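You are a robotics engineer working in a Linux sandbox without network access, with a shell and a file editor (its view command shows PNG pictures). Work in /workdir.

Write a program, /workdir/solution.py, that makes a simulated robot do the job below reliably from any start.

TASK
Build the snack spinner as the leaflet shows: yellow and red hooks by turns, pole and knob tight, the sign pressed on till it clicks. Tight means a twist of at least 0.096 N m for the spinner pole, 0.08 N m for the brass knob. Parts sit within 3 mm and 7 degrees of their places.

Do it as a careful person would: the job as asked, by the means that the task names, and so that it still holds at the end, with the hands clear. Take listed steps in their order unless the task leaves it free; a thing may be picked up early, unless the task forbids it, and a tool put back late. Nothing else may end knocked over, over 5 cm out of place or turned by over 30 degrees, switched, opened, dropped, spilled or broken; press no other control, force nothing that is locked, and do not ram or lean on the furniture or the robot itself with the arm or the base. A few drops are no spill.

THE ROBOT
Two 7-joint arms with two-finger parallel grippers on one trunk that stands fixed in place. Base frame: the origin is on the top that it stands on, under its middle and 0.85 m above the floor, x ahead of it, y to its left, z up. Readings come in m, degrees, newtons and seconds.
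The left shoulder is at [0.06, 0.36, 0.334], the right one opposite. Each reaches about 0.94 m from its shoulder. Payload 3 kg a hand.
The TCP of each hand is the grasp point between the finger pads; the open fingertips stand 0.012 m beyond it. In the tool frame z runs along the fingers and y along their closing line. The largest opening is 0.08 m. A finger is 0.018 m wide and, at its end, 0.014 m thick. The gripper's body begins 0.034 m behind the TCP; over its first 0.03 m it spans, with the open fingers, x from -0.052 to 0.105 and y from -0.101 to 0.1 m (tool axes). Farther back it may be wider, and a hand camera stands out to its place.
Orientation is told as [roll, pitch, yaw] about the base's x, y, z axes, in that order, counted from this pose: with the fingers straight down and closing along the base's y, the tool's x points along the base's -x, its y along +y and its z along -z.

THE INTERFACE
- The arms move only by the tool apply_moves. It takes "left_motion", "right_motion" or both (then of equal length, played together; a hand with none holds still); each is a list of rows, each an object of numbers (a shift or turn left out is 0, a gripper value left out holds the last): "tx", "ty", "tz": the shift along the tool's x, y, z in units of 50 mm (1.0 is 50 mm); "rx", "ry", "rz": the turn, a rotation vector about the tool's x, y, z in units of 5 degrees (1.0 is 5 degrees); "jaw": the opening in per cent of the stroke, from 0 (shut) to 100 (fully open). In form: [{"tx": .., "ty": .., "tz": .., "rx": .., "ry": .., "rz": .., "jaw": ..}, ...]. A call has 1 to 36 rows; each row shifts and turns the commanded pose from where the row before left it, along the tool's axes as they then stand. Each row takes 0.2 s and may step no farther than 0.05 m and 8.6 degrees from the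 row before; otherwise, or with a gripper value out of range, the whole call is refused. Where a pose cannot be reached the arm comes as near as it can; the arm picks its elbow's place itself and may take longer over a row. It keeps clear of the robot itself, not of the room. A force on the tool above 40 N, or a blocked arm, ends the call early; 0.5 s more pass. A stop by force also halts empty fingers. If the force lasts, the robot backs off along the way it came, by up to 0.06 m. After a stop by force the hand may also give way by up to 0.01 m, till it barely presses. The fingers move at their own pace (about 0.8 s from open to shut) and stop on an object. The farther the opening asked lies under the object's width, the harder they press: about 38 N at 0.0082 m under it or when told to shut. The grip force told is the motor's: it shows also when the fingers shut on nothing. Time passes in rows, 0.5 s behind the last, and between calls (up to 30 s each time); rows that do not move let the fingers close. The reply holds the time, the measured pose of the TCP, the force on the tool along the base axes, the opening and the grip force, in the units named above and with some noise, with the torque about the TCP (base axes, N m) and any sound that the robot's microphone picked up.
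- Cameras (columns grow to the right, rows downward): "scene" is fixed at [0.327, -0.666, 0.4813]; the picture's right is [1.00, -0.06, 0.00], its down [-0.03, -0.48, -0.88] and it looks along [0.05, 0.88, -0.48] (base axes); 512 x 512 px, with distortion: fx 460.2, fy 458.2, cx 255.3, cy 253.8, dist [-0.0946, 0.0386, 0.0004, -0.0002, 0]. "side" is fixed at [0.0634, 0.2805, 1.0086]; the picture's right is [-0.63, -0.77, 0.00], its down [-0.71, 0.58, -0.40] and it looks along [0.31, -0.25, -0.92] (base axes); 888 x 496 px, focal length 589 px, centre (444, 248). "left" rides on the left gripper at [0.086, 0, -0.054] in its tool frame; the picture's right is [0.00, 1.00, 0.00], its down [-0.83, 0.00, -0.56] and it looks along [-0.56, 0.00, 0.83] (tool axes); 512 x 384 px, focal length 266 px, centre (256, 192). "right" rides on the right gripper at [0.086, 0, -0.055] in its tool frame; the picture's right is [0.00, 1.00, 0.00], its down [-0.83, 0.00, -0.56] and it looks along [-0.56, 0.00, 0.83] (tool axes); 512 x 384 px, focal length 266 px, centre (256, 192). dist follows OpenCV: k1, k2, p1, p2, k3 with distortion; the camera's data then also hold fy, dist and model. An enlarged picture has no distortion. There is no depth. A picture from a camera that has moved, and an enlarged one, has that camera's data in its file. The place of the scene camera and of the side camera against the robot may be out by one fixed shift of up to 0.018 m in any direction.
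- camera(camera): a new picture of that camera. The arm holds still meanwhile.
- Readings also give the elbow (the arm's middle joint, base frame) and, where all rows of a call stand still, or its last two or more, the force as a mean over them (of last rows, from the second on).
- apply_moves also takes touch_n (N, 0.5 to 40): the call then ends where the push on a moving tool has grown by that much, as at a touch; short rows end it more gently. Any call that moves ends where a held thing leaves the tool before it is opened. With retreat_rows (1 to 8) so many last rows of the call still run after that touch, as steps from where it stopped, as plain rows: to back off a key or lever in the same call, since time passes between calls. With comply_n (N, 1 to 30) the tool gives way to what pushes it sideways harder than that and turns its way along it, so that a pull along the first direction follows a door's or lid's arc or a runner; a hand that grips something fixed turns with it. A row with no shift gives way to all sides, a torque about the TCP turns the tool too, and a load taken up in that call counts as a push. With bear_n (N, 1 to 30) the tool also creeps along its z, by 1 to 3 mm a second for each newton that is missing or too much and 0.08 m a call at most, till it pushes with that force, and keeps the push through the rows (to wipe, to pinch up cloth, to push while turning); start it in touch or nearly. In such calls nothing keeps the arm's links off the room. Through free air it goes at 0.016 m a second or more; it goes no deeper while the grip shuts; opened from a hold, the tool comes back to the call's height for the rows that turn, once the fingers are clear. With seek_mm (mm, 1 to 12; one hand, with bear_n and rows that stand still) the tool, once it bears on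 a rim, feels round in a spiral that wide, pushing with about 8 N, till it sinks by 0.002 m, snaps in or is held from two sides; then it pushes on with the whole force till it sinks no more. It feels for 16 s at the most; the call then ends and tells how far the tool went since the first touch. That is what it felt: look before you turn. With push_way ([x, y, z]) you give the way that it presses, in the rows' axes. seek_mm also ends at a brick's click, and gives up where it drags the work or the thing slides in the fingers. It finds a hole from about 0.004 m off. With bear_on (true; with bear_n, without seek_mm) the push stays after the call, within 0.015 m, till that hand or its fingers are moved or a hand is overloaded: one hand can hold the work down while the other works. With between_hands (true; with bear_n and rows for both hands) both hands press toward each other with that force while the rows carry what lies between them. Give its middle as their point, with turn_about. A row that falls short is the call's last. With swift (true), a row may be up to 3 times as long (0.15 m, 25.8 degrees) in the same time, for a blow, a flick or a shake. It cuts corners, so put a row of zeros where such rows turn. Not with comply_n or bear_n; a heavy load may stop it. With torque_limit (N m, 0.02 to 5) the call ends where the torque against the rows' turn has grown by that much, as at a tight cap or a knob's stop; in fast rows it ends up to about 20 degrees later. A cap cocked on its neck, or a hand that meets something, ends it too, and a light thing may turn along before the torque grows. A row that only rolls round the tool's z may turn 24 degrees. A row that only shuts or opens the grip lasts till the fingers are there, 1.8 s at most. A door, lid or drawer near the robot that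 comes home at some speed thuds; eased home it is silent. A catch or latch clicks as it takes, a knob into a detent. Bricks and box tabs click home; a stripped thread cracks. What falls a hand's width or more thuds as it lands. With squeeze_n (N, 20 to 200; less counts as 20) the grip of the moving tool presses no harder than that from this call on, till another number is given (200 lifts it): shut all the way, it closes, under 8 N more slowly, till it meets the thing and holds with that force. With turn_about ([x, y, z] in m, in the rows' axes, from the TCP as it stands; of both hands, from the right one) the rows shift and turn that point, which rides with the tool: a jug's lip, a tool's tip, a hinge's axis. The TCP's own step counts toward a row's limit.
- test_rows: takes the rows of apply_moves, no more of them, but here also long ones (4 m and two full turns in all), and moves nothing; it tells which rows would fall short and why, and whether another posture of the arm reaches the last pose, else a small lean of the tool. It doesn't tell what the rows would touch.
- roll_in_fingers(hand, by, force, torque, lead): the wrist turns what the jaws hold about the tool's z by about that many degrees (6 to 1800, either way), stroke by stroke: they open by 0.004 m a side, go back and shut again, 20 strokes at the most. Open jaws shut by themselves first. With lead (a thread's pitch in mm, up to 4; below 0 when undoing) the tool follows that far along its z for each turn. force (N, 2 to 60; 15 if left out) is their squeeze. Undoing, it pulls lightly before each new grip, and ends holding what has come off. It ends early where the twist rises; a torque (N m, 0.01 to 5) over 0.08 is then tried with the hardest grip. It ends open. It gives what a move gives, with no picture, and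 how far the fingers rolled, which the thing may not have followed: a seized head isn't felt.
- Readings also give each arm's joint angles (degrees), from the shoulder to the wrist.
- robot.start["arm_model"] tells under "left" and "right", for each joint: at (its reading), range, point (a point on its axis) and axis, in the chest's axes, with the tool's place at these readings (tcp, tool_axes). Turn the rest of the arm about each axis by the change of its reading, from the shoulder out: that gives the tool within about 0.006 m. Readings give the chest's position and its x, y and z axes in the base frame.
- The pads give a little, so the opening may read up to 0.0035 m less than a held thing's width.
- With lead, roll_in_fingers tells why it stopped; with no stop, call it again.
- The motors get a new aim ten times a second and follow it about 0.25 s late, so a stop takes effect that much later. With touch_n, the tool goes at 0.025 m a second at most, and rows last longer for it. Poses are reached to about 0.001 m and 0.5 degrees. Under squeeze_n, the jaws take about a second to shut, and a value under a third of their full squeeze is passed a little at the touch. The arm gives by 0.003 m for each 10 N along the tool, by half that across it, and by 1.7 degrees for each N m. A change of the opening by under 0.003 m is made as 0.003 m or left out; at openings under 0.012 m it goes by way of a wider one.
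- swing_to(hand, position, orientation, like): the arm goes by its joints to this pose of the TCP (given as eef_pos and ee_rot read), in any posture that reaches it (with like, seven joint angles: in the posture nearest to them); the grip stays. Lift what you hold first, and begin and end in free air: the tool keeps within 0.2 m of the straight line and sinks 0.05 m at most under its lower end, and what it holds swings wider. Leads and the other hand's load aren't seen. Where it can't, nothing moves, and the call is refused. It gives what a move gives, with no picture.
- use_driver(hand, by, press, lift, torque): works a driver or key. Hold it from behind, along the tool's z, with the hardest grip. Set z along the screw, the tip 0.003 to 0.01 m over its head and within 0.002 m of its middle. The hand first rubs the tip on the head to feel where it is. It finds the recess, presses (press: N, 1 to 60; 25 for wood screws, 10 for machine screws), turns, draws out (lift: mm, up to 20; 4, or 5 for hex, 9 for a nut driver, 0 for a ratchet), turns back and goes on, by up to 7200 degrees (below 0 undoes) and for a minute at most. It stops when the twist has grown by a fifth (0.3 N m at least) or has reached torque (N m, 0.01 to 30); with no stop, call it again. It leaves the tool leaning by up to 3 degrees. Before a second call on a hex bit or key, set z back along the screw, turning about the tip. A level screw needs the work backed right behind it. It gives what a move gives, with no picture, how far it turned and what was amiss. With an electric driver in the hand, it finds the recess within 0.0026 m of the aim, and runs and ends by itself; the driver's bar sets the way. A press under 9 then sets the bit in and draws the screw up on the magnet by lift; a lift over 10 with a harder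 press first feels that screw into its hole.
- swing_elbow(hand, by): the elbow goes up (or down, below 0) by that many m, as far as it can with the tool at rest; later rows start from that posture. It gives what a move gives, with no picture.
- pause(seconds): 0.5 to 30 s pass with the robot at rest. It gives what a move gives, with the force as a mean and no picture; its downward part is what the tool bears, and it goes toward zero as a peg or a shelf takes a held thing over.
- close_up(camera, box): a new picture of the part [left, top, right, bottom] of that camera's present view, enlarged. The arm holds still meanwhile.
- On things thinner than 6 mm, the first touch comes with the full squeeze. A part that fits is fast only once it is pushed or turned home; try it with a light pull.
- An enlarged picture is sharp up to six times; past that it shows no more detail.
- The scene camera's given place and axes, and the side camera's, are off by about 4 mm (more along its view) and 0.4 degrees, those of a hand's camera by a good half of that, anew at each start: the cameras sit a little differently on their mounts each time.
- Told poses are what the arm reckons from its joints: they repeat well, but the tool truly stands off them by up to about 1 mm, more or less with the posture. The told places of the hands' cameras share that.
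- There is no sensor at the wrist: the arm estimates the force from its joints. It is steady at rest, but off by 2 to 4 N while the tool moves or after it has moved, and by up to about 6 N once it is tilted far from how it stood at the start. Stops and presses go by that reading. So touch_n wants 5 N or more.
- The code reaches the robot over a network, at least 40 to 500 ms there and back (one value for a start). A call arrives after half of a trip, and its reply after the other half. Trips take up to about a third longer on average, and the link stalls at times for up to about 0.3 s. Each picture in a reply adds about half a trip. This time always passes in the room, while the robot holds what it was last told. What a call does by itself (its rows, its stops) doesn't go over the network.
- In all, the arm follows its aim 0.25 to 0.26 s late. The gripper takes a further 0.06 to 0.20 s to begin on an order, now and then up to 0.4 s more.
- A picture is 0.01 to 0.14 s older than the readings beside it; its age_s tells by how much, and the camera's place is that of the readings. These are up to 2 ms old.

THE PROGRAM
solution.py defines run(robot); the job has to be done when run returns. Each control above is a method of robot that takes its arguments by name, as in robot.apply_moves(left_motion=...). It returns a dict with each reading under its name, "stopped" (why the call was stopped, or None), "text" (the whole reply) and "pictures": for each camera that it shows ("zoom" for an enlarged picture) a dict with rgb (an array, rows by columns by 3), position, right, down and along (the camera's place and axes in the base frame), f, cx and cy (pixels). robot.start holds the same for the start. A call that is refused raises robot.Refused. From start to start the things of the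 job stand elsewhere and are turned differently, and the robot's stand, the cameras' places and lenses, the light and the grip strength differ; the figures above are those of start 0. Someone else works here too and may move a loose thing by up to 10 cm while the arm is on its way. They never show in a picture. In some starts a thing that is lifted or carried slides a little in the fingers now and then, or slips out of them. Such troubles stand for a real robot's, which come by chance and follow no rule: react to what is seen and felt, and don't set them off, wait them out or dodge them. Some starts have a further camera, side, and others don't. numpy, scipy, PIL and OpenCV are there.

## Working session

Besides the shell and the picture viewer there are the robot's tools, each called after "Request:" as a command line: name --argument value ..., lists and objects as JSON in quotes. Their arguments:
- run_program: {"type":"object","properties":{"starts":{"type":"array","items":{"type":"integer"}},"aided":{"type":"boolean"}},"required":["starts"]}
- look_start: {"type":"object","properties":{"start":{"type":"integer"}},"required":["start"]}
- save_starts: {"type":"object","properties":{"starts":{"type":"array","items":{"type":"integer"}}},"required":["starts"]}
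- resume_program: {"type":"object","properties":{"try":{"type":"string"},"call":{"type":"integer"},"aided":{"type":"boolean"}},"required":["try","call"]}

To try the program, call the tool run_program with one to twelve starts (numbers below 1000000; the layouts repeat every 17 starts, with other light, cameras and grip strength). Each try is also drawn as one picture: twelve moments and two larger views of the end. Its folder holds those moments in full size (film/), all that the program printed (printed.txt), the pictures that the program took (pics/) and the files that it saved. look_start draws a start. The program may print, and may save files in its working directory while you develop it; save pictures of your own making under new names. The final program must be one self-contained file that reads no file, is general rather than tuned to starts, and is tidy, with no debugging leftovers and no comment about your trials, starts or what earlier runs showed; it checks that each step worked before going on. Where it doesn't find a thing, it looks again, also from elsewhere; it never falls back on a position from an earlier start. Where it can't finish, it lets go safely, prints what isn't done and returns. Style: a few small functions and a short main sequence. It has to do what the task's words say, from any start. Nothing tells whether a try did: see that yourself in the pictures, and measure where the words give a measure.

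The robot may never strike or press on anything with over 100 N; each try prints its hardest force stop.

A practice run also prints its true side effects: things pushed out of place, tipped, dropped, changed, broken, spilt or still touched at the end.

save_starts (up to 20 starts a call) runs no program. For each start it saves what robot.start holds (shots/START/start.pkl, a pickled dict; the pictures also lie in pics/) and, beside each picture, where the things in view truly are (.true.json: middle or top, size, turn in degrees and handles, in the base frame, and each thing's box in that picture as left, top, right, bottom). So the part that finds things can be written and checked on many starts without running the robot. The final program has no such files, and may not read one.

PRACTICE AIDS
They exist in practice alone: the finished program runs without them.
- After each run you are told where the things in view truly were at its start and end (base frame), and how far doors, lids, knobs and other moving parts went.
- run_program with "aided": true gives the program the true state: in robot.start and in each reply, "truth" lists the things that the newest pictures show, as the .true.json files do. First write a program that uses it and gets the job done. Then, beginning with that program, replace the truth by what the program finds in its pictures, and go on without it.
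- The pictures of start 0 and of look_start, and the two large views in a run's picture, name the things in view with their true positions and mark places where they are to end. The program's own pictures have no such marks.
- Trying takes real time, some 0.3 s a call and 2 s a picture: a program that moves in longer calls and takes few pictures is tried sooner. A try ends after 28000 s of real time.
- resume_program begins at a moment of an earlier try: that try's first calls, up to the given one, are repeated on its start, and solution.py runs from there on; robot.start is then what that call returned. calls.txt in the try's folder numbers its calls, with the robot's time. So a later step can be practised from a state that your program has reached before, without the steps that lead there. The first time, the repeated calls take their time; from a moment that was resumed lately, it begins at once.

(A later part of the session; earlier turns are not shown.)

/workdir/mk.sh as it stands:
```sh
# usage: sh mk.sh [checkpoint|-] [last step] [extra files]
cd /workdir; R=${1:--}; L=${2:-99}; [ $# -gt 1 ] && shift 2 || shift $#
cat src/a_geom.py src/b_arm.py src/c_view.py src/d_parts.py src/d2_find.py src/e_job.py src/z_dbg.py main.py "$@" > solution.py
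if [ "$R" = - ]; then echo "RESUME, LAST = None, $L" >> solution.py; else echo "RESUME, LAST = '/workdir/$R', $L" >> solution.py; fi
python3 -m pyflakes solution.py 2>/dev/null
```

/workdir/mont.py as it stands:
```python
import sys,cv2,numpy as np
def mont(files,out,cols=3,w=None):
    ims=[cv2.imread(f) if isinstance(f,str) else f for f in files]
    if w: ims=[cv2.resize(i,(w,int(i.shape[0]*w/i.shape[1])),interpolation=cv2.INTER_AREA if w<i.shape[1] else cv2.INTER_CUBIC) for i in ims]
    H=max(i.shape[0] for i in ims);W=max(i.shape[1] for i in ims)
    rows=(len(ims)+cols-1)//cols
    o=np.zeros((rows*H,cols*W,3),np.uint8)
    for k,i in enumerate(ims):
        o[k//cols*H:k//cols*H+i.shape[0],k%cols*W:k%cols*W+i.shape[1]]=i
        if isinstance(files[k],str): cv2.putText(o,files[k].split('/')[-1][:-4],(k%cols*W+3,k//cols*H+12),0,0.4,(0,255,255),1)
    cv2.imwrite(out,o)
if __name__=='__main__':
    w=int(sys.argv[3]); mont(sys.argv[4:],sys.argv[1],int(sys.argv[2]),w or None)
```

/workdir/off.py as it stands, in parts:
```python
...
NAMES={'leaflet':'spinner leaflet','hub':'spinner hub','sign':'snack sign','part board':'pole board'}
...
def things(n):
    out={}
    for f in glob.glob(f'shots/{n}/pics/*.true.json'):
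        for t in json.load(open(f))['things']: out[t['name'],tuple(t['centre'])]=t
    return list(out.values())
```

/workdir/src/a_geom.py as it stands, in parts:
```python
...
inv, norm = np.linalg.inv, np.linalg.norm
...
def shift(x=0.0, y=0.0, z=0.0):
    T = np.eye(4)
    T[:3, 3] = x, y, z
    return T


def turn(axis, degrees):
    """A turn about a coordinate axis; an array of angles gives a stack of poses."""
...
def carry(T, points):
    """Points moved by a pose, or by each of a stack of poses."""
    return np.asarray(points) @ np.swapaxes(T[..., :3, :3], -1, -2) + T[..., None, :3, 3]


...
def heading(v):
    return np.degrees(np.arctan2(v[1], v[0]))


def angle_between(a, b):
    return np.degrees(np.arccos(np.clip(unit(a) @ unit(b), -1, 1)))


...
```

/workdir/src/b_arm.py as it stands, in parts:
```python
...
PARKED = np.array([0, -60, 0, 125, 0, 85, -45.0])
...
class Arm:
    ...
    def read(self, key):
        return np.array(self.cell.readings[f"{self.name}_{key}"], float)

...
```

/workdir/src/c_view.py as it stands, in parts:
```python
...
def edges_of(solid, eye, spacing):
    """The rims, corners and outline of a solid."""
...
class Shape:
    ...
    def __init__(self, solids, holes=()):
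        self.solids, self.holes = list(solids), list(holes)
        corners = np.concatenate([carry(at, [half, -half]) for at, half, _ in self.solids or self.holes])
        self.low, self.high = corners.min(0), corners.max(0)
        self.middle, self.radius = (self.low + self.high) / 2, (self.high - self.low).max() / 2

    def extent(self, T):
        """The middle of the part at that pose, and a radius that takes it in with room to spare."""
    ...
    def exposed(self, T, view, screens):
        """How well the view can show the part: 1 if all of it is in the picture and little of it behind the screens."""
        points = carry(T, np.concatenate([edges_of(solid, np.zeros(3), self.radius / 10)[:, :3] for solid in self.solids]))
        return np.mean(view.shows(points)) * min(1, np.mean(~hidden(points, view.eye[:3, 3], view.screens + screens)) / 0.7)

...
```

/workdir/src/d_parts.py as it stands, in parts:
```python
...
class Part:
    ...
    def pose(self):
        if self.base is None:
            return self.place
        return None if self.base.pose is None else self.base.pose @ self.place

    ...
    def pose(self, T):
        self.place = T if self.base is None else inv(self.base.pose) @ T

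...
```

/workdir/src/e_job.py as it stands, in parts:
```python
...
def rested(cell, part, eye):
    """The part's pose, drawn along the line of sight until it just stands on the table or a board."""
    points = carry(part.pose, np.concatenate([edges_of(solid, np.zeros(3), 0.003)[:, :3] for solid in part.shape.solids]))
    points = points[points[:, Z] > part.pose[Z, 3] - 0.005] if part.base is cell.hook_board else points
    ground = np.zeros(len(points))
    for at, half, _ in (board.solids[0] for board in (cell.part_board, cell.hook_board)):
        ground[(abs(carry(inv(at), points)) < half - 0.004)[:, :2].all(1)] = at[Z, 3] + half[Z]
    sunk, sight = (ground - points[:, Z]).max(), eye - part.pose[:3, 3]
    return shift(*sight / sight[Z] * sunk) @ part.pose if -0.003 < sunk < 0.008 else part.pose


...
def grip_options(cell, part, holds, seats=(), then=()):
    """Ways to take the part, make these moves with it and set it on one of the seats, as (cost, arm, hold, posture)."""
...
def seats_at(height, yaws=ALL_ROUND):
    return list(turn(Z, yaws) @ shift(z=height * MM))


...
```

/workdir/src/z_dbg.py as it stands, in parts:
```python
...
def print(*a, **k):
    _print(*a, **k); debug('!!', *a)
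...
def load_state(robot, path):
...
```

Request:
run_program --starts '[43,44,45,46,47,48,49,50]'

```text
start 43: the program ran to its end; ended at 104 s after 60 calls; force stops 0; side effects: none; picture: runs/048_start43/film.png
truly, at the start (base frame, m): spinner foot middle [0.244, 0.098, 0.018], turned -106.0 degrees; bearing ring middle [0.483, -0.134, 0.011], turned -180.0 degrees; spinner hub middle [0.35, -0.07, 0.02], turned 103.0 degrees; yellow hook middle [0.239, 0.359, 0.023], turned -94.0 degrees; yellow hook middle [0.279, 0.356, 0.023], turned -94.0 degrees; red hook middle [0.319, 0.354, 0.023], turned -94.0 degrees; red hook middle [0.359, 0.351, 0.023], turned -94.0 degrees; yellow hook middle [0.399, 0.348, 0.023], turned -94.0 degrees; red hook middle [0.439, 0.345, 0.023], turned -94.0 degrees; spinner pole middle [0.35, -0.204, 0.106], turned -111.0 degrees; brass knob middle [0.27, -0.162, 0.023], turned 95.0 degrees; snack sign middle [0.422, -0.183, 0.042], turned -111.0 degrees; spinner leaflet middle [0.624, 0.095, 0.133], turned -93.0 degrees; hook board middle [0.339, 0.348, 0.011], turned -94.0 degrees; right curtain middle [0.175, 0.723, 0.359], slid to 0.6446 (shut 0.0, open 0.806); bean packet middle [0.18, 0.59, 0.06], turned -90.0 degrees
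truly, at the end (base frame, m): spinner foot middle [0.244, 0.098, 0.018], turned -106.0 degrees; bearing ring middle [0.483, -0.134, 0.011], turned -180.0 degrees; spinner hub middle [0.35, -0.07, 0.02], turned 103.0 degrees; yellow hook middle [0.239, 0.359, 0.023], turned -94.0 degrees; yellow hook middle [0.279, 0.356, 0.023], turned -94.0 degrees; red hook middle [0.319, 0.354, 0.023], turned -94.0 degrees; red hook middle [0.359, 0.351, 0.023], turned -94.0 degrees; yellow hook middle [0.399, 0.348, 0.023], turned -94.0 degrees; red hook middle [0.439, 0.345, 0.023], turned -94.0 degrees; spinner pole middle [0.35, -0.204, 0.106], turned -111.0 degrees; brass knob middle [0.27, -0.162, 0.023], turned 95.0 degrees; snack sign middle [0.422, -0.183, 0.042], turned -111.0 degrees; crown cap middle [0.392, -0.351, 0.273], turned -76.0 degrees; crown cap middle [0.421, -0.485, 0.273], turned -98.0 degrees; crown cap middle [0.49, -0.343, 0.273], turned -52.0 degrees; crown cap middle [0.513, -0.463, 0.273], turned -112.0 degrees
truly, parts that move: right curtain slides from 0 (shut) to 806 (open) mm: 644.6 at the start, 644.6 to 644.6 on the way, 644.6 at the end; ring pull turns from 0 (shut) to 85 (open) degrees: -0 at the start, -0 to -0 on the way, -0 at the end
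DONE

start 44: the program ran to its end; ended at 76 s after 45 calls; force stops 0; side effects: none; picture: runs/048_start44/film.png
truly, at the start (base frame, m): spinner foot middle [0.33, 0.143, 0.018], turned 85.0 degrees; bearing ring middle [0.427, -0.081, 0.012], turned 127.0 degrees; spinner hub middle [0.33, -0.129, 0.021], turned -93.0 degrees; yellow hook middle [0.256, 0.358, 0.023], turned -92.0 degrees; yellow hook middle [0.296, 0.357, 0.023], turned -92.0 degrees; red hook middle [0.336, 0.355, 0.023], turned -92.0 degrees; red hook middle [0.376, 0.354, 0.023], turned -92.0 degrees; yellow hook middle [0.416, 0.353, 0.023], turned -92.0 degrees; red hook middle [0.456, 0.351, 0.023], turned -92.0 degrees; spinner pole middle [0.356, -0.201, 0.106], turned -93.0 degrees; brass knob middle [0.286, -0.227, 0.023], turned -115.0 degrees; snack sign middle [0.418, -0.159, 0.042], turned -93.0 degrees; spinner leaflet middle [0.599, 0.099, 0.133], turned -90.0 degrees; bean packet middle [0.18, 0.59, 0.06], turned -90.0 degrees; right curtain middle [0.175, 0.723, 0.359], slid to 0.6446 (shut 0.0, open 0.806); hook board middle [0.356, 0.351, 0.011], turned -92.0 degrees
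truly, at the end (base frame, m): spinner foot middle [0.33, 0.143, 0.018], turned 85.0 degrees; bearing ring middle [0.427, -0.081, 0.012], turned 127.0 degrees; spinner hub middle [0.33, -0.129, 0.021], turned -93.0 degrees; yellow hook middle [0.256, 0.358, 0.023], turned -92.0 degrees; yellow hook middle [0.296, 0.357, 0.023], turned -92.0 degrees; red hook middle [0.336, 0.355, 0.023], turned -92.0 degrees; red hook middle [0.376, 0.354, 0.023], turned -92.0 degrees; yellow hook middle [0.416, 0.353, 0.023], turned -92.0 degrees; red hook middle [0.456, 0.351, 0.023], turned -92.0 degrees; spinner pole middle [0.356, -0.201, 0.106], turned -93.0 degrees; brass knob middle [0.286, -0.227, 0.023], turned -115.0 degrees; snack sign middle [0.418, -0.159, 0.042], turned -93.0 degrees; crown cap middle [0.392, -0.351, 0.273], turned -76.0 degrees; crown cap middle [0.49, -0.343, 0.273], turned -52.0 degrees; crown cap middle [0.513, -0.463, 0.273], turned -112.0 degrees
truly, parts that move: right curtain slides from 0 (shut) to 806 (open) mm: 644.6 at the start, 644.6 to 644.6 on the way, 644.6 at the end; ring pull turns from 0 (shut) to 85 (open) degrees: -0 at the start, -0 to -0 on the way, -0 at the end
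DONE

start 45: the program ran to its end; ended at 95 s after 49 calls; force stops 0; side effects: none; picture: runs/048_start45/film.png
truly, at the start (base frame, m): spinner foot middle [0.282, 0.115, 0.018], turned -160.0 degrees; bearing ring middle [0.293, -0.111, 0.014], turned -5.0 degrees; spinner hub middle [0.351, -0.097, 0.021], turned -95.0 degrees; yellow hook middle [0.254, 0.357, 0.023], turned -94.0 degrees; yellow hook middle [0.294, 0.354, 0.023], turned -94.0 degrees; red hook middle [0.334, 0.352, 0.023], turned -94.0 degrees; red hook middle [0.374, 0.349, 0.023], turned -94.0 degrees; yellow hook middle [0.414, 0.346, 0.023], turned -94.0 degrees; red hook middle [0.454, 0.343, 0.023], turned -94.0 degrees; spinner pole middle [0.375, -0.169, 0.106], turned -95.0 degrees; brass knob middle [0.281, -0.056, 0.023], turned -76.0 degrees; snack sign middle [0.439, -0.13, 0.042], turned -95.0 degrees; spinner leaflet middle [0.607, 0.059, 0.133], turned -89.0 degrees; hook board middle [0.354, 0.346, 0.011], turned -94.0 degrees; bean packet middle [0.18, 0.59, 0.06], turned -90.0 degrees; right curtain middle [0.176, 0.723, 0.359], slid to 0.6446 (shut 0.0, open 0.806)
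truly, at the end (base frame, m): spinner foot middle [0.282, 0.115, 0.018], turned -160.0 degrees; bearing ring middle [0.293, -0.111, 0.014], turned -5.0 degrees; spinner hub middle [0.351, -0.097, 0.021], turned -95.0 degrees; yellow hook middle [0.254, 0.357, 0.023], turned -94.0 degrees; yellow hook middle [0.294, 0.354, 0.023], turned -94.0 degrees; red hook middle [0.334, 0.352, 0.023], turned -94.0 degrees; red hook middle [0.374, 0.349, 0.023], turned -94.0 degrees; yellow hook middle [0.414, 0.346, 0.023], turned -94.0 degrees; red hook middle [0.454, 0.343, 0.023], turned -94.0 degrees; spinner pole middle [0.375, -0.169, 0.106], turned -95.0 degrees; brass knob middle [0.281, -0.056, 0.023], turned -76.0 degrees; snack sign middle [0.439, -0.13, 0.042], turned -95.0 degrees; crown cap middle [0.392, -0.351, 0.273], turned -76.0 degrees; crown cap middle [0.49, -0.343, 0.273], turned -52.0 degrees; crown cap middle [0.513, -0.463, 0.273], turned -112.0 degrees
truly, parts that move: right curtain slides from 0 (shut) to 806 (open) mm: 644.6 at the start, 644.6 to 644.6 on the way, 644.6 at the end; ring pull turns from 0 (shut) to 85 (open) degrees: -0 at the start, -0 to -0 on the way, -0 at the end
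DONE

start 46: the program ran to its end; ended at 82 s after 58 calls; force stops 0; side effects: none; picture: runs/048_start46/film.png
truly, at the start (base frame, m): spinner foot middle [0.37, 0.094, 0.018], turned -23.0 degrees; bearing ring middle [0.248, -0.051, 0.004], turned 32.0 degrees; spinner hub middle [0.348, -0.11, 0.021], turned 22.0 degrees; yellow hook middle [0.265, 0.36, 0.023], turned -95.0 degrees; yellow hook middle [0.305, 0.357, 0.023], turned -95.0 degrees; red hook middle [0.344, 0.354, 0.023], turned -95.0 degrees; red hook middle [0.384, 0.35, 0.023], turned -95.0 degrees; yellow hook middle [0.424, 0.347, 0.023], turned -95.0 degrees; red hook middle [0.464, 0.344, 0.023], turned -95.0 degrees; spinner pole middle [0.366, -0.222, 0.106], turned -98.0 degrees; brass knob middle [0.289, -0.207, 0.023], turned 50.0 degrees; snack sign middle [0.431, -0.185, 0.042], turned -98.0 degrees; spinner leaflet middle [0.63, 0.058, 0.133], turned -88.0 degrees; crown cap middle [0.49, -0.343, 0.273], turned -52.0 degrees; crown cap middle [0.392, -0.351, 0.273], turned -76.0 degrees; hook board middle [0.364, 0.348, 0.011], turned -95.0 degrees
truly, at the end (base frame, m): spinner foot middle [0.37, 0.094, 0.018], turned -23.0 degrees; bearing ring middle [0.248, -0.051, 0.004], turned 32.0 degrees; spinner hub middle [0.348, -0.11, 0.021], turned 22.0 degrees; yellow hook middle [0.265, 0.36, 0.023], turned -95.0 degrees; yellow hook middle [0.305, 0.357, 0.023], turned -95.0 degrees; red hook middle [0.344, 0.354, 0.023], turned -95.0 degrees; red hook middle [0.384, 0.35, 0.023], turned -95.0 degrees; yellow hook middle [0.424, 0.347, 0.023], turned -95.0 degrees; red hook middle [0.464, 0.344, 0.023], turned -95.0 degrees; spinner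 pole middle [0.366, -0.222, 0.106], turned -98.0 degrees; brass knob middle [0.289, -0.207, 0.023], turned 50.0 degrees; snack sign middle [0.431, -0.185, 0.042], turned -98.0 degrees; crown cap middle [0.392, -0.351, 0.273], turned -76.0 degrees; crown cap middle [0.421, -0.485, 0.273], turned -98.0 degrees; crown cap middle [0.49, -0.343, 0.273], turned -52.0 degrees; crown cap middle [0.513, -0.463, 0.273], turned -112.0 degrees
truly, parts that move: ring pull turns from 0 (shut) to 85 (open) degrees: -0 at the start, -0 to -0 on the way, -0 at the end
DONE

start 47: the program ran to its end; ended at 97 s after 65 calls; force stops 0; side effects: none; picture: runs/048_start47/film.png
truly, at the start (base frame, m): spinner foot middle [0.354, 0.152, 0.018], turned 176.0 degrees; bearing ring middle [0.484, -0.209, 0.004], turned 55.0 degrees; spinner hub middle [0.377, -0.067, 0.021], turned 171.0 degrees; yellow hook middle [0.245, 0.354, 0.023], turned -90.0 degrees; yellow hook middle [0.285, 0.354, 0.023], turned -90.0 degrees; red hook middle [0.325, 0.354, 0.023], turned -90.0 degrees; red hook middle [0.365, 0.354, 0.023], turned -90.0 degrees; yellow hook middle [0.405, 0.354, 0.023], turned -90.0 degrees; red hook middle [0.445, 0.354, 0.023], turned -90.0 degrees; spinner pole middle [0.375, -0.185, 0.106], turned -90.0 degrees; brass knob middle [0.155, -0.126, 0.013], turned -2.0 degrees; snack sign middle [0.435, -0.14, 0.042], turned -90.0 degrees; spinner leaflet middle [0.626, 0.029, 0.133], turned -91.0 degrees; hook board middle [0.345, 0.35, 0.011], turned -90.0 degrees; right curtain middle [0.175, 0.723, 0.359], slid to 0.6446 (shut 0.0, open 0.806); bean packet middle [0.18, 0.59, 0.06], turned -90.0 degrees
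truly, at the end (base frame, m): spinner foot middle [0.354, 0.152, 0.018], turned 176.0 degrees; bearing ring middle [0.484, -0.209, 0.004], turned 55.0 degrees; spinner hub middle [0.377, -0.067, 0.021], turned 171.0 degrees; yellow hook middle [0.245, 0.354, 0.023], turned -90.0 degrees; yellow hook middle [0.285, 0.354, 0.023], turned -90.0 degrees; red hook middle [0.325, 0.354, 0.023], turned -90.0 degrees; red hook middle [0.365, 0.354, 0.023], turned -90.0 degrees; yellow hook middle [0.405, 0.354, 0.023], turned -90.0 degrees; red hook middle [0.445, 0.354, 0.023], turned -90.0 degrees; spinner pole middle [0.375, -0.185, 0.106], turned -90.0 degrees; brass knob middle [0.155, -0.126, 0.013], turned -2.0 degrees; snack sign middle [0.435, -0.14, 0.042], turned -90.0 degrees; crown cap middle [0.392, -0.351, 0.273], turned -76.0 degrees; crown cap middle [0.49, -0.343, 0.273], turned -52.0 degrees; crown cap middle [0.513, -0.463, 0.273], turned -112.0 degrees
truly, parts that move: right curtain slides from 0 (shut) to 806 (open) mm: 644.6 at the start, 644.6 to 644.6 on the way, 644.6 at the end; ring pull turns from 0 (shut) to 85 (open) degrees: -0 at the start, -0 to -0 on the way, -0 at the end
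DONE

start 48: the program ran to its end; ended at 86 s after 57 calls; force stops 0; side effects: none; picture: runs/048_start48/film.png
truly, at the start (base frame, m): spinner foot middle [0.301, 0.099, 0.018], turned 58.0 degrees; bearing ring middle [0.217, -0.138, 0.014], turned -66.0 degrees; spinner hub middle [0.365, -0.168, 0.021], turned 15.0 degrees; yellow hook middle [0.245, 0.354, 0.023], turned -90.0 degrees; yellow hook middle [0.285, 0.354, 0.023], turned -90.0 degrees; red hook middle [0.325, 0.354, 0.023], turned -90.0 degrees; red hook middle [0.365, 0.354, 0.023], turned -90.0 degrees; yellow hook middle [0.405, 0.354, 0.023], turned -90.0 degrees; red hook middle [0.445, 0.354, 0.023], turned -90.0 degrees; spinner pole middle [0.365, -0.229, 0.106], turned -86.0 degrees; brass knob middle [0.213, -0.2, 0.023], turned -131.0 degrees; snack sign middle [0.422, -0.18, 0.042], turned -86.0 degrees; spinner leaflet middle [0.593, 0.127, 0.133], turned -92.0 degrees; hook board middle [0.345, 0.35, 0.011], turned -90.0 degrees; bean packet middle [0.18, 0.59, 0.06], turned -90.0 degrees; pole board middle [0.332, -0.186, 0.011], turned -86.0 degrees
truly, at the end (base frame, m): spinner foot middle [0.301, 0.099, 0.018], turned 58.0 degrees; bearing ring middle [0.217, -0.138, 0.014], turned -66.0 degrees; spinner hub middle [0.365, -0.168, 0.021], turned 15.0 degrees; yellow hook middle [0.245, 0.354, 0.023], turned -90.0 degrees; yellow hook middle [0.285, 0.354, 0.023], turned -90.0 degrees; red hook middle [0.325, 0.354, 0.023], turned -90.0 degrees; red hook middle [0.365, 0.354, 0.023], turned -90.0 degrees; yellow hook middle [0.405, 0.354, 0.023], turned -90.0 degrees; red hook middle [0.445, 0.354, 0.023], turned -90.0 degrees; spinner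 pole middle [0.365, -0.229, 0.106], turned -86.0 degrees; brass knob middle [0.213, -0.2, 0.023], turned -131.0 degrees; snack sign middle [0.422, -0.18, 0.042], turned -86.0 degrees; crown cap middle [0.392, -0.351, 0.273], turned -76.0 degrees; crown cap middle [0.49, -0.343, 0.273], turned -52.0 degrees; crown cap middle [0.513, -0.463, 0.273], turned -112.0 degrees
truly, parts that move: ring pull turns from 0 (shut) to 85 (open) degrees: -0 at the start, -0 to -0 on the way, -0 at the end
DONE

start 49: the program ran to its end; ended at 127 s after 86 calls; force stops 0; side effects: none; picture: runs/048_start49/film.png
truly, at the start (base frame, m): spinner foot middle [0.301, 0.13, 0.018], turned -178.0 degrees; bearing ring middle [0.464, -0.165, 0.01], turned -122.0 degrees; spinner hub middle [0.357, -0.055, 0.017], turned -41.0 degrees; yellow hook middle [0.258, 0.363, 0.023], turned -92.0 degrees; yellow hook middle [0.298, 0.361, 0.023], turned -92.0 degrees; red hook middle [0.338, 0.36, 0.023], turned -92.0 degrees; red hook middle [0.378, 0.359, 0.023], turned -92.0 degrees; yellow hook middle [0.418, 0.357, 0.023], turned -92.0 degrees; red hook middle [0.458, 0.356, 0.023], turned -92.0 degrees; spinner pole middle [0.361, -0.192, 0.106], turned -93.0 degrees; brass knob middle [0.163, -0.01, 0.013], turned -44.0 degrees; snack sign middle [0.424, -0.15, 0.042], turned -93.0 degrees; spinner leaflet middle [0.627, 0.13, 0.133], turned -86.0 degrees; right curtain middle [0.175, 0.723, 0.359], slid to 0.6446 (shut 0.0, open 0.806); pole board middle [0.334, -0.145, 0.011], turned -93.0 degrees; bean packet middle [0.18, 0.59, 0.06], turned -90.0 degrees
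truly, at the end (base frame, m): spinner foot middle [0.301, 0.13, 0.018], turned -178.0 degrees; bearing ring middle [0.464, -0.165, 0.01], turned -122.0 degrees; spinner hub middle [0.357, -0.055, 0.017], turned -41.0 degrees; yellow hook middle [0.258, 0.363, 0.023], turned -92.0 degrees; yellow hook middle [0.298, 0.361, 0.023], turned -92.0 degrees; red hook middle [0.338, 0.36, 0.023], turned -92.0 degrees; red hook middle [0.378, 0.359, 0.023], turned -92.0 degrees; yellow hook middle [0.418, 0.357, 0.023], turned -92.0 degrees; red hook middle [0.458, 0.356, 0.023], turned -92.0 degrees; spinner pole middle [0.361, -0.192, 0.106], turned -93.0 degrees; brass knob middle [0.163, -0.01, 0.013], turned -44.0 degrees; snack sign middle [0.424, -0.15, 0.042], turned -93.0 degrees; crown cap middle [0.392, -0.351, 0.273], turned -76.0 degrees; crown cap middle [0.49, -0.343, 0.273], turned -52.0 degrees; crown cap middle [0.513, -0.463, 0.273], turned -112.0 degrees
truly, parts that move: right curtain slides from 0 (shut) to 806 (open) mm: 644.6 at the start, 644.6 to 644.6 on the way, 644.6 at the end; ring pull turns from 0 (shut) to 85 (open) degrees: -0 at the start, -0 to -0 on the way, -0 at the end
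DONE

start 50: the program ran to its end; ended at 113 s after 63 calls; force stops 0; side effects: none; picture: runs/048_start50/film.png
truly, at the start (base frame, m): spinner foot middle [0.254, 0.105, 0.018], turned 8.0 degrees; bearing ring middle [0.223, -0.149, 0.014], turned 147.0 degrees; spinner hub middle [0.307, -0.098, 0.021], turned 14.0 degrees; yellow hook middle [0.245, 0.356, 0.023], turned -93.0 degrees; yellow hook middle [0.285, 0.354, 0.023], turned -93.0 degrees; red hook middle [0.325, 0.351, 0.023], turned -93.0 degrees; red hook middle [0.365, 0.349, 0.023], turned -93.0 degrees; yellow hook middle [0.405, 0.347, 0.023], turned -93.0 degrees; red hook middle [0.445, 0.344, 0.023], turned -93.0 degrees; spinner pole middle [0.362, -0.205, 0.106], turned -89.0 degrees; brass knob middle [0.287, -0.203, 0.023], turned -110.0 degrees; snack sign middle [0.421, -0.16, 0.042], turned -89.0 degrees; spinner leaflet middle [0.613, 0.071, 0.133], turned -83.0 degrees; pole board middle [0.331, -0.16, 0.011], turned -89.0 degrees; crown cap middle [0.49, -0.343, 0.273], turned -52.0 degrees; crown cap middle [0.392, -0.351, 0.273], turned -76.0 degrees
truly, at the end (base frame, m): spinner foot middle [0.254, 0.105, 0.018], turned 8.0 degrees; bearing ring middle [0.223, -0.149, 0.014], turned 147.0 degrees; spinner hub middle [0.307, -0.098, 0.021], turned 14.0 degrees; yellow hook middle [0.245, 0.356, 0.023], turned -93.0 degrees; yellow hook middle [0.285, 0.354, 0.023], turned -93.0 degrees; red hook middle [0.325, 0.351, 0.023], turned -93.0 degrees; red hook middle [0.365, 0.349, 0.023], turned -93.0 degrees; yellow hook middle [0.405, 0.347, 0.023], turned -93.0 degrees; red hook middle [0.445, 0.344, 0.023], turned -93.0 degrees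; spinner pole middle [0.362, -0.205, 0.106], turned -89.0 degrees; brass knob middle [0.287, -0.203, 0.023], turned -110.0 degrees; snack sign middle [0.421, -0.16, 0.042], turned -89.0 degrees; crown cap middle [0.392, -0.351, 0.273], turned -76.0 degrees; crown cap middle [0.49, -0.343, 0.273], turned -52.0 degrees; crown cap middle [0.513, -0.463, 0.273], turned -112.0 degrees
truly, parts that move: ring pull turns from 0 (shut) to 85 (open) degrees: -0 at the start, -0 to -0 on the way, -0 at the end
DONE
```

```bash
cd /workdir && cat > g.py <<'EOF'
exec(open('off.py').read())
import os
debug=lambda *a:None
def load(n):
    d=glob.glob(f'runs/04[78]_start{n+34}')[0]
    c,_=load_state(None,d+'/ck0.pkl'); return c
def truthof(n,name):
    ts=[t for t in things(n) if t['name']==NAMES.get(name,name)]
    return ts
def snap(c,n):
    out=[]
    for p in (c.ring,c.hub,c.knob,c.pole,c.sign):
        ts=truthof(n,p.name); R=rested(c,p,(0.3,0.1,9))
        if not ts: p.pose=R; continue
        e=carry(R,[p.shape.middle])[0]-ts[0]['centre']; out.append('%s %s t%d/%d'%(p.name[-4:],(e*1000).round().astype(int),angle_between(R[:3,2],np.eye(3)[2]),ts[0].get('tilt',0)))
        p.pose=R
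    t=truthof(n,'sign')[0]; B=shift(*t['centre'][:2])@turn(Z,t['yaw']+90)@shift(-0.09); D=inv(B)@c.part_board.pose
    out.append('board %s %.1f'%((D[:2,3]*1000).round(1),heading(D[:3,0])))
    return out
if __name__=='__main__':
  for n in eval(sys.argv[1]):
    c=load(n); print(n,*snap(c,n))
    for a in c.arms: c.readings[a.name+'_joint angles']=PARKED
    res=[]
    for p,seats,then in ((c.pole,seats_at(26.5),()),(c.ring,seats_at(172),()),(c.hub,seats_at(180),()),(c.knob,seats_at(209.5),()),(c.sign,seats_at(233,range(0,360,60)),())):
        t0=time.time(); o=grip_options(c,p,p.holds,seats)
        res.append('%s:%s(%.0fs)'%(p.name[-4:],' '.join('%s%.1f@%d'%(a.name[0],k,angle_between((p.pose@h)[:3,2],-np.eye(3)[2])) for k,a,h,q in o[:1]+[x for x in o if x[1] is not o[0][1]][:1]),time.time()-t0))
        p.base,p.place=c.foot,seats[0] if p is not c.pole else shift(z=0.022)
    print('    ',' | '.join(res),flush=True)
EOF
export OMP_NUM_THREADS=1; python3 g.py "range(0,9)" > /tmp/a.txt & python3 g.py "range(9,17)" > /tmp/b.txt; wait; cat /tmp/a.txt /tmp/b.txt
```

```text
0 ring [1 0 0] t0/0 hub [ 1 -1  0] t16/17 knob [ 2 -3  4] t89/91 pole [-1  1  0] t1/0 sign [ 2 -1  0] t1/0 board [ 1.1 -1.9] 0.3
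     pole:r0.9@1 l1.7@1(0s) | ring:l5.7@14 r7.1@14(1s) | hub:r2.5@16 l3.4@2(0s) | knob:r4.9@0 l5.4@0(1s) | sign:r2.8@15 l3.3@1(0s)
1 ring [-1  0  0] t0/0 hub [-1  0  0] t0/0 knob [ 0 -5  0] t90/91 pole [-1 -1  0] t0/0 sign [0 0 0] t0/0 board [-0.6 -0.6] 0.2
     pole:r1.0@0 l1.9@0(0s) | ring:l9.3@14 r9.9@14(1s) | hub:r2.5@0 l3.2@29(1s) | knob:l2.8@15 r4.5@0(1s) | sign:r1.1@0 l1.7@0(0s)
2 ring [-1  1  0] t25/25 hub [-2  1  0] t17/17 knob [-1  0  0] t92/91 pole [-1  1  0] t0/0 sign [0 1 0] t1/0 board [-0.6  1.3] -0.4
     pole:r1.2@0 l2.2@0(0s) | ring:r5.1@10 l5.2@5(1s) | hub:r2.5@32 l3.4@2(0s) | knob:r1.7@32 l2.0@17(1s) | sign:r1.3@1 l2.1@1(0s)
3 ring [-2  1  2] t9/0 hub [-1  1  0] t0/0 knob [-1  1  0] t89/91 pole [-1  1  0] t0/0 sign [0 2 0] t1/0 board [-0.5  1.8] -0.1
     pole:r1.1@0 l1.7@0(0s) | ring:l5.9@22 r6.4@23(1s) | hub:r2.5@14 l2.9@14(0s) | knob:r1.4@29 l2.6@14(1s) | sign:r0.9@1 l1.8@1(0s)
4 ring [ 0 -1  0] t0/0 hub [ 0 -1  0] t13/13 knob [ 0 -2  0] t91/91 pole [ 0 -1  0] t0/0 sign [ 1 -1  0] t0/0 board [ 0.3 -0.9] -0.2
     pole:r1.3@0 l1.3@0(0s) | ring:l5.5@14 r6.3@29(1s) | hub:l2.7@1 r2.9@16(0s) | knob:l4.5@1 r6.1@1(1s) | sign:r1.2@0 l1.5@0(0s)
5 ring [-1 -1 -6] t12/0 hub [ 1 -1  0] t18/18 knob [3 2 4] t92/91 pole [ 1 -1  0] t0/0 sign [ 1 -1  0] t0/0 board [ 0.9 -1.1] -0.2
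     pole:r1.4@0 l2.0@0(0s) | ring:(1s) | hub:r2.3@33 l3.3@5(1s) | knob:l2.7@17 r4.1@47(1s) | sign:r1.4@0 l1.9@0(0s)
6 ring [-2  1  2] t10/0 hub [0 1 0] t18/19 knob [-1  0  0] t90/91 pole [-1  1  0] t0/0 sign [0 1 0] t1/0 board [-0.6  0.3] 0.3
     pole:r1.1@0 l1.5@0(0s) | ring:l5.1@20 r5.8@25(1s) | hub:r2.5@3 l3.3@11(0s) | knob:l3.2@0 r4.5@0(1s) | sign:r1.3@1 l1.6@1(0s)
7 ring [-2 -1  0] t1/0 hub [-1  0  0] t0/0 knob [-2  1  1] t85/91 pole [-1  0  0] t0/0 sign [-1  0  0] t0/0 board [-1.2  0.2] -0.5
     pole:r1.4@0(0s) | ring:r5.1@29 l5.4@30(1s) | hub:r3.0@29 l3.8@14(1s) | knob:r2.1@10 l2.6@10(1s) | sign:r1.5@15 l2.3@15(0s)
8 ring [ 0  1 -1] t33/33 hub [0 1 0] t0/0 knob [0 1 0] t89/91 pole [0 1 0] t0/0 sign [1 2 0] t0/0 board [0.3 1.8] -0.3
     pole:r1.3@0 l1.4@0(0s) | ring:l5.3@3 r5.9@11(1s) | hub:r2.4@14 l2.7@15(0s) | knob:r2.5@14 l2.7@14(1s) | sign:r3.1@14 l3.2@14(0s)
9 ring [1 2 0] t38/39 hub [0 2 0] t18/19 knob [ 0 -3  0] t89/91 pole [0 1 0] t0/0 sign [1 1 0] t0/0 board [0.2 0.9] 0.5
     pole:r1.6@0 l1.8@0(0s) | ring:r7.3@7 l8.0@7(1s) | hub:r2.3@33 l3.1@3(0s) | knob:l2.7@29 r3.0@29(1s) | sign:r1.3@14 l1.9@0(0s)
10 ring [ 0  1 -1] t42/43 hub [0 1 0] t0/0 knob [0 0 0] t90/91 pole [0 1 0] t0/0 sign [1 1 0] t0/0 board [0.4 1. ] -0.4
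     pole:r1.4@0 l1.6@0(0s) | ring:r7.5@28 l8.6@28(1s) | hub:r2.6@0 l3.1@14(0s) | knob:l3.4@0 r4.7@0(1s) | sign:r1.2@0 l1.6@0(0s)
11 ring [-1  1  1] t4/0 hub [0 0 0] t0/0 knob [-1  1  0] t91/91 pole [0 1 0] t0/0 sign [0 1 0] t0/0 board [-0.3  1.3] -0.2
     pole:r1.1@0 l1.7@0(0s) | ring:r5.6@10 l5.9@10(1s) | hub:r2.4@0 l3.2@0(0s) | knob:r2.2@16 l2.3@31(1s) | sign:r1.3@0 l2.0@0(0s)
12 ring [0 2 2] t11/0 hub [0 1 0] t0/0 knob [0 1 0] t90/91 pole [0 1 0] t0/0 sign [1 1 0] t0/0 board [0.4 0.6] 0.4
     pole:l1.3@0 r1.4@0(0s) | ring:r4.6@33 l5.6@5(1s) | hub:r2.3@14 l2.8@0(0s) | knob:l7.7@15 r9.5@15(1s) | sign:r1.3@14 l1.6@0(0s)
13 ring [0 2 0] t0/0 hub [1 1 0] t0/0 pole [-1  2  0] t2/0 sign [1 1 0] t1/0 board [0.6 0.8] -0.1
     pole:r1.1@2 l1.6@2(0s) | ring:r8.5@14 l9.3@14(1s) | hub:r2.6@0 l2.8@15(0s) | knob:l2.1@17 r2.3@32(1s) | sign:r0.9@1 l1.5@1(0s)
14 ring [-4  2  3] t12/0 hub [-2  2  0] t0/0 knob [-3  1  0] t90/91 pole [-2  1  0] t0/0 sign [-2  1  0] t1/0 board [-2.3  2. ] -0.2
     pole:r1.5@0 l1.8@0(0s) | ring:r4.9@27 l5.0@17(1s) | hub:l3.3@14 r3.3@29(0s) | knob:l3.2@15 r4.8@15(1s) | sign:l1.7@1 r1.8@1(0s)
15 ring [ 1 -1  0] t34/34 hub [1 0 1] t13/13 knob [2 5 5] t87/91 pole [ 2 -1  0] t0/0 sign [ 1 -1  0] t0/0 board [ 0.9 -0.7] -0.1
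     pole:r1.3@0 l1.7@0(0s) | ring:r5.5@19 l6.7@19(1s) | hub:r2.4@13 l3.2@2(0s) | knob:r1.8@12 l2.1@12(1s) | sign:r1.1@0 l1.7@0(0s)
16 ring [-3  0  3] t12/0 hub [-1  2  0] t0/0 knob [-2  1  0] t90/91 pole [-1  1  0] t0/0 sign [0 2 0] t1/0 board [-0.9  2.5] -0.4
     pole:r1.7@0 l1.9@0(0s) | ring:l5.2@2 r6.1@2(1s) | hub:r2.4@0 l3.0@15(0s) | knob:l4.5@0 r5.9@0(1s) | sign:r1.0@1 l1.9@1(0s)
```

```bash
cd /workdir && python3 - <<'EOF'
p='src/e_job.py'; s=open(p).read()
s=s.replace('''    points = carry(part.pose, np.concatenate([edges_of(solid, np.zeros(3), 0.003)[:, :3] for solid in part.shape.solids]))
    points = points[points[:, Z] > part.pose[Z, 3] - 0.005] if part.base is cell.hook_board else points
''','''    points = carry(part.pose, [point for point in part.shape.points if point[Z] > -0.0001])  # a hook's peg goes into its board
''')
s=s.replace("if -0.003 < sunk < 0.008 else","if sunk > -0.003 else")
open(p,'w').write(s)
p='src/c_view.py'; s=open(p).read()
s=s.replace('''        self.middle, self.radius = (self.low + self.high) / 2, (self.high - self.low).max() / 2
''','''        self.middle, self.radius = (self.low + self.high) / 2, (self.high - self.low).max() / 2
        self.points = np.concatenate([edges_of(solid, np.zeros(3), self.radius / 10)[:, :3] for solid in self.solids or self.holes])
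''')
s=s.replace('''        points = carry(T, np.concatenate([edges_of(solid, np.zeros(3), self.radius / 10)[:, :3] for solid in self.solids]))
''','''        points = carry(T, self.points)
''')
open(p,'w').write(s)
EOF
sh mk.sh; python3 -c "import solution"
cat > rep.py <<'EOF'
import sys,glob,re
for d in sorted(glob.glob(f'/workdir/runs/{sys.argv[1]}_*'),key=lambda s:int(s.split('start')[1])):
    try: L=open(d+'/log.txt').read().split('\n')
    except: print(d,'no log'); continue
    print('==',d.split('/')[-1],'layout',int(d.split('start')[1])%17)
    step=-1
    for l in L:
        if l.startswith('== check'): step=l.split()[2]
        m=re.match(r'  held (.*?) ([\d.]+) \[(.*?)\] \[(.*?)\]',l)
        if m:
            a=[float(x) for x in m[3].split()]; b=[float(x) for x in m[4].split()]
            if max(map(abs,a))>2 or max(map(abs,b))>2 or float(m[2])<0.3: print(' ',step,l)
        m=re.match(r'  locate (.*?) ([\d.]+) \[',l)
        if m and float(m[2])<0.35: print(' ',step,l)
        if l.startswith('!!') or l.startswith('  twists') or 'bear' in l and 'snap' in l: print(' ',step,l[:200])
        if l.startswith('hub') and not l.endswith(' 0'): print(' ',step,'turn',l.split(']')[-1])
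EOF
```

```text
(no output)
```

Request:
run_program --starts '[51,52,53,54]'

```text
start 51: the program ran to its end; ended at 1594 s after 1293 calls; force stops 0; side effects: none; picture: runs/049_start51/film.png
truly, at the start (base frame, m): spinner foot middle [0.313, 0.119, 0.018], turned -63.0 degrees; bearing ring middle [0.206, -0.225, 0.004], turned 179.0 degrees; spinner hub middle [0.375, -0.047, 0.019], turned -83.0 degrees; yellow hook middle [0.245, 0.354, 0.023], turned -90.0 degrees; yellow hook middle [0.285, 0.354, 0.023], turned -90.0 degrees; red hook middle [0.325, 0.354, 0.023], turned -90.0 degrees; red hook middle [0.365, 0.354, 0.023], turned -90.0 degrees; yellow hook middle [0.405, 0.354, 0.023], turned -90.0 degrees; red hook middle [0.445, 0.354, 0.023], turned -90.0 degrees; spinner pole middle [0.392, -0.176, 0.106], turned -88.0 degrees; brass knob middle [0.23, 0.065, 0.013], turned 87.0 degrees; snack sign middle [0.45, -0.128, 0.042], turned -88.0 degrees; spinner leaflet middle [0.613, 0.038, 0.133], turned -94.0 degrees; hook board middle [0.345, 0.35, 0.011], turned -90.0 degrees; bean packet middle [0.18, 0.59, 0.06], turned -90.0 degrees; crown cap middle [0.49, -0.343, 0.273], turned -52.0 degrees
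truly, at the end (base frame, m): spinner foot middle [0.321, 0.118, 0.018], turned -69.0 degrees; bearing ring middle [0.321, 0.119, 0.176], turned 110.0 degrees; spinner hub middle [0.32, 0.119, 0.191], turned -142.0 degrees; yellow hook middle [0.255, 0.145, 0.202], turned 158.0 degrees; yellow hook middle [0.33, 0.049, 0.202], turned -82.0 degrees; red hook middle [0.385, 0.092, 0.202], turned -22.0 degrees; red hook middle [0.395, 0.359, 0.023], turned -94.0 degrees; yellow hook middle [0.375, 0.162, 0.202], turned 38.0 degrees; red hook middle [0.483, 0.354, 0.023], turned -86.0 degrees; spinner pole middle [0.321, 0.118, 0.118], turned -5.0 degrees; brass knob middle [0.321, 0.118, 0.224], turned 177.0 degrees; snack sign middle [0.45, -0.128, 0.042], turned -88.0 degrees; crown cap middle [0.392, -0.351, 0.273], turned -76.0 degrees; crown cap middle [0.421, -0.485, 0.273], turned -98.0 degrees; crown cap middle [0.49, -0.343, 0.273], turned -52.0 degrees; crown cap middle [0.513, -0.463, 0.273], turned -112.0 degrees
truly, parts that move: ring pull turns from 0 (shut) to 85 (open) degrees: -0 at the start, -0 to -0 on the way, -0 at the end; right curtain slides from 0 (shut) to 806 (open) mm: 644.6 at the start, 644.6 to 644.6 on the way, 644.6 at the end
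yellow hook: the yellow hook is not seated
yellow hook: the yellow hook is not seated
red hook: the red hook is not seated
red hook: the red hook is not seated
red hook: the red hook is not seated
red hook: the red hook is not seated
red hook: the red hook is not seated
FAILED gave up at the red hook

start 52: the program ran to its end; ended at 1323 s after 907 calls; force stops 0; side effects: none; picture: runs/049_start52/film.png
truly, at the start (base frame, m): spinner foot middle [0.318, 0.19, 0.018], turned -133.0 degrees; bearing ring middle [0.436, -0.129, 0.004], turned 89.0 degrees; spinner hub middle [0.354, -0.007, 0.021], turned -93.0 degrees; yellow hook middle [0.242, 0.452, 0.023], turned -89.0 degrees; yellow hook middle [0.282, 0.452, 0.023], turned -89.0 degrees; red hook middle [0.322, 0.453, 0.023], turned -89.0 degrees; red hook middle [0.362, 0.453, 0.023], turned -89.0 degrees; yellow hook middle [0.402, 0.454, 0.023], turned -89.0 degrees; red hook middle [0.442, 0.454, 0.023], turned -89.0 degrees; spinner pole middle [0.381, -0.078, 0.106], turned -93.0 degrees; brass knob middle [0.292, -0.096, 0.023], turned -43.0 degrees; snack sign middle [0.443, -0.036, 0.042], turned -93.0 degrees; spinner leaflet middle [0.638, 0.128, 0.133], turned -90.0 degrees; hook board middle [0.342, 0.449, 0.011], turned -89.0 degrees; crown cap middle [0.49, -0.243, 0.273], turned -52.0 degrees; bean packet middle [0.18, 0.69, 0.06], turned -90.0 degrees
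truly, at the end (base frame, m): spinner foot middle [0.317, 0.19, 0.018], turned -135.0 degrees; bearing ring middle [0.317, 0.19, 0.176], turned -1.0 degrees; spinner hub middle [0.317, 0.19, 0.191], turned -73.0 degrees; yellow hook middle [0.242, 0.452, 0.023], turned -89.0 degrees; yellow hook middle [0.282, 0.452, 0.023], turned -89.0 degrees; red hook middle [0.322, 0.453, 0.023], turned -89.0 degrees; red hook middle [0.362, 0.453, 0.023], turned -89.0 degrees; yellow hook middle [0.385, 0.174, 0.202], turned -13.0 degrees; red hook middle [0.442, 0.454, 0.023], turned -89.0 degrees; spinner pole middle [0.317, 0.19, 0.118], turned -32.0 degrees; brass knob middle [0.317, 0.19, 0.224], turned -9.0 degrees; snack sign middle [0.443, -0.036, 0.042], turned -93.0 degrees; crown cap middle [0.421, -0.385, 0.273], turned -98.0 degrees; crown cap middle [0.392, -0.251, 0.273], turned -76.0 degrees; crown cap middle [0.513, -0.363, 0.273], turned -112.0 degrees; crown cap middle [0.49, -0.243, 0.273], turned -52.0 degrees
truly, parts that move: ring pull turns from 0 (shut) to 85 (open) degrees: -0 at the start, -0 to -0 on the way, -0 at the end
yellow hook: the yellow hook is not seated
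yellow hook: the yellow hook is not seated
yellow hook: the yellow hook is not seated
yellow hook: the yellow hook is not seated
yellow hook: the yellow hook is not seated
FAILED gave up at the yellow hook

start 53: the program ran to its end; ended at 931 s after 681 calls; force stops 0; side effects: none; picture: runs/049_start53/film.png
truly, at the start (base frame, m): spinner foot middle [0.274, 0.155, 0.018], turned 177.0 degrees; bearing ring middle [0.293, -0.091, 0.009], turned 74.0 degrees; spinner hub middle [0.393, -0.091, 0.019], turned 65.0 degrees; yellow hook middle [0.245, 0.354, 0.023], turned -90.0 degrees; yellow hook middle [0.285, 0.354, 0.023], turned -90.0 degrees; red hook middle [0.325, 0.354, 0.023], turned -90.0 degrees; red hook middle [0.365, 0.354, 0.023], turned -90.0 degrees; yellow hook middle [0.405, 0.354, 0.023], turned -90.0 degrees; red hook middle [0.445, 0.354, 0.023], turned -90.0 degrees; spinner pole middle [0.401, -0.218, 0.106], turned -87.0 degrees; brass knob middle [0.307, -0.162, 0.023], turned 85.0 degrees; snack sign middle [0.459, -0.17, 0.042], turned -87.0 degrees; spinner leaflet middle [0.613, 0.165, 0.133], turned -88.0 degrees; hook board middle [0.345, 0.35, 0.011], turned -90.0 degrees; right curtain middle [0.175, 0.723, 0.359], slid to 0.6446 (shut 0.0, open 0.806); bean packet middle [0.18, 0.59, 0.06], turned -90.0 degrees
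truly, at the end (base frame, m): spinner foot middle [0.274, 0.156, 0.018], turned 174.0 degrees; bearing ring middle [0.274, 0.156, 0.176], turned 90.0 degrees; spinner hub middle [0.274, 0.156, 0.191], turned -165.0 degrees; yellow hook middle [0.246, 0.355, 0.023], turned -90.0 degrees; yellow hook middle [0.286, 0.355, 0.023], turned -90.0 degrees; red hook middle [0.326, 0.355, 0.023], turned -90.0 degrees; red hook middle [0.368, 0.355, 0.023], turned -88.0 degrees; yellow hook middle [0.324, 0.107, 0.202], turned -45.0 degrees; red hook middle [0.446, 0.354, 0.023], turned -90.0 degrees; spinner pole middle [0.274, 0.156, 0.118], turned 90.0 degrees; brass knob middle [0.274, 0.156, 0.224], turned -21.0 degrees; snack sign middle [0.459, -0.17, 0.042], turned -87.0 degrees; crown cap middle [0.392, -0.351, 0.273], turned -76.0 degrees; crown cap middle [0.421, -0.485, 0.273], turned -98.0 degrees; crown cap middle [0.49, -0.343, 0.273], turned -52.0 degrees; crown cap middle [0.513, -0.463, 0.273], turned -112.0 degrees
truly, parts that move: right curtain slides from 0 (shut) to 806 (open) mm: 644.6 at the start, 644.6 to 644.6 on the way, 644.6 at the end; ring pull turns from 0 (shut) to 85 (open) degrees: -0 at the start, -0 to -0 on the way, -0 at the end
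yellow hook: the yellow hook is not seated
yellow hook: no hand can take the yellow hook
yellow hook: no hand can take the yellow hook
yellow hook: no hand can take the yellow hook
yellow hook: no hand can take the yellow hook
FAILED gave up at the yellow hook

start 54: the program ran to its end; ended at 1442 s after 1007 calls; force stops 0; side effects: none; picture: runs/049_start54/film.png
truly, at the start (base frame, m): spinner foot middle [0.274, 0.104, 0.018], turned -131.0 degrees; bearing ring middle [0.259, -0.153, 0.014], turned 135.0 degrees; spinner hub middle [0.356, -0.095, 0.021], turned -87.0 degrees; yellow hook middle [0.245, 0.354, 0.023], turned -90.0 degrees; yellow hook middle [0.285, 0.354, 0.023], turned -90.0 degrees; red hook middle [0.325, 0.354, 0.023], turned -90.0 degrees; red hook middle [0.365, 0.354, 0.023], turned -90.0 degrees; yellow hook middle [0.405, 0.354, 0.023], turned -90.0 degrees; red hook middle [0.445, 0.354, 0.023], turned -90.0 degrees; spinner pole middle [0.389, -0.163, 0.106], turned -87.0 degrees; brass knob middle [0.325, -0.174, 0.023], turned 39.0 degrees; snack sign middle [0.447, -0.115, 0.042], turned -87.0 degrees; spinner leaflet middle [0.62, 0.066, 0.133], turned -88.0 degrees; hook board middle [0.345, 0.35, 0.011], turned -90.0 degrees; right curtain middle [0.175, 0.723, 0.359], slid to 0.6446 (shut 0.0, open 0.806); bean packet middle [0.18, 0.59, 0.06], turned -90.0 degrees
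truly, at the end (base frame, m): spinner foot middle [0.274, 0.103, 0.018], turned -132.0 degrees; bearing ring middle [0.274, 0.103, 0.176], turned -164.0 degrees; spinner hub middle [0.274, 0.104, 0.191], turned -53.0 degrees; yellow hook middle [0.316, 0.048, 0.202], turned -53.0 degrees; yellow hook middle [0.204, 0.096, 0.202], turned -173.0 degrees; red hook middle [0.356, 0.363, 0.023], turned -94.0 degrees; red hook middle [0.396, 0.361, 0.023], turned -94.0 degrees; yellow hook middle [0.301, 0.169, 0.202], turned 67.0 degrees; red hook middle [0.246, 0.04, 0.202], turned -113.0 degrees; spinner pole middle [0.274, 0.103, 0.118], turned 16.0 degrees; brass knob middle [0.274, 0.103, 0.224], turned -24.0 degrees; snack sign middle [0.447, -0.116, 0.042], turned -87.0 degrees; crown cap middle [0.392, -0.351, 0.273], turned -76.0 degrees; crown cap middle [0.421, -0.485, 0.273], turned -98.0 degrees; crown cap middle [0.49, -0.343, 0.273], turned -52.0 degrees; crown cap middle [0.513, -0.463, 0.273], turned -112.0 degrees
truly, parts that move: right curtain slides from 0 (shut) to 806 (open) mm: 644.6 at the start, 644.6 to 644.6 on the way, 644.6 at the end; ring pull turns from 0 (shut) to 85 (open) degrees: -0 at the start, -0 to -0 on the way, -0 at the end
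bearing ring: the fingers missed the bearing ring
yellow hook: the yellow hook is not seated
red hook: the red hook is not seated
red hook: the red hook is not seated
red hook: the red hook is not seated
red hook: the red hook is not seated
red hook: the red hook is not seated
FAILED gave up at the red hook
```

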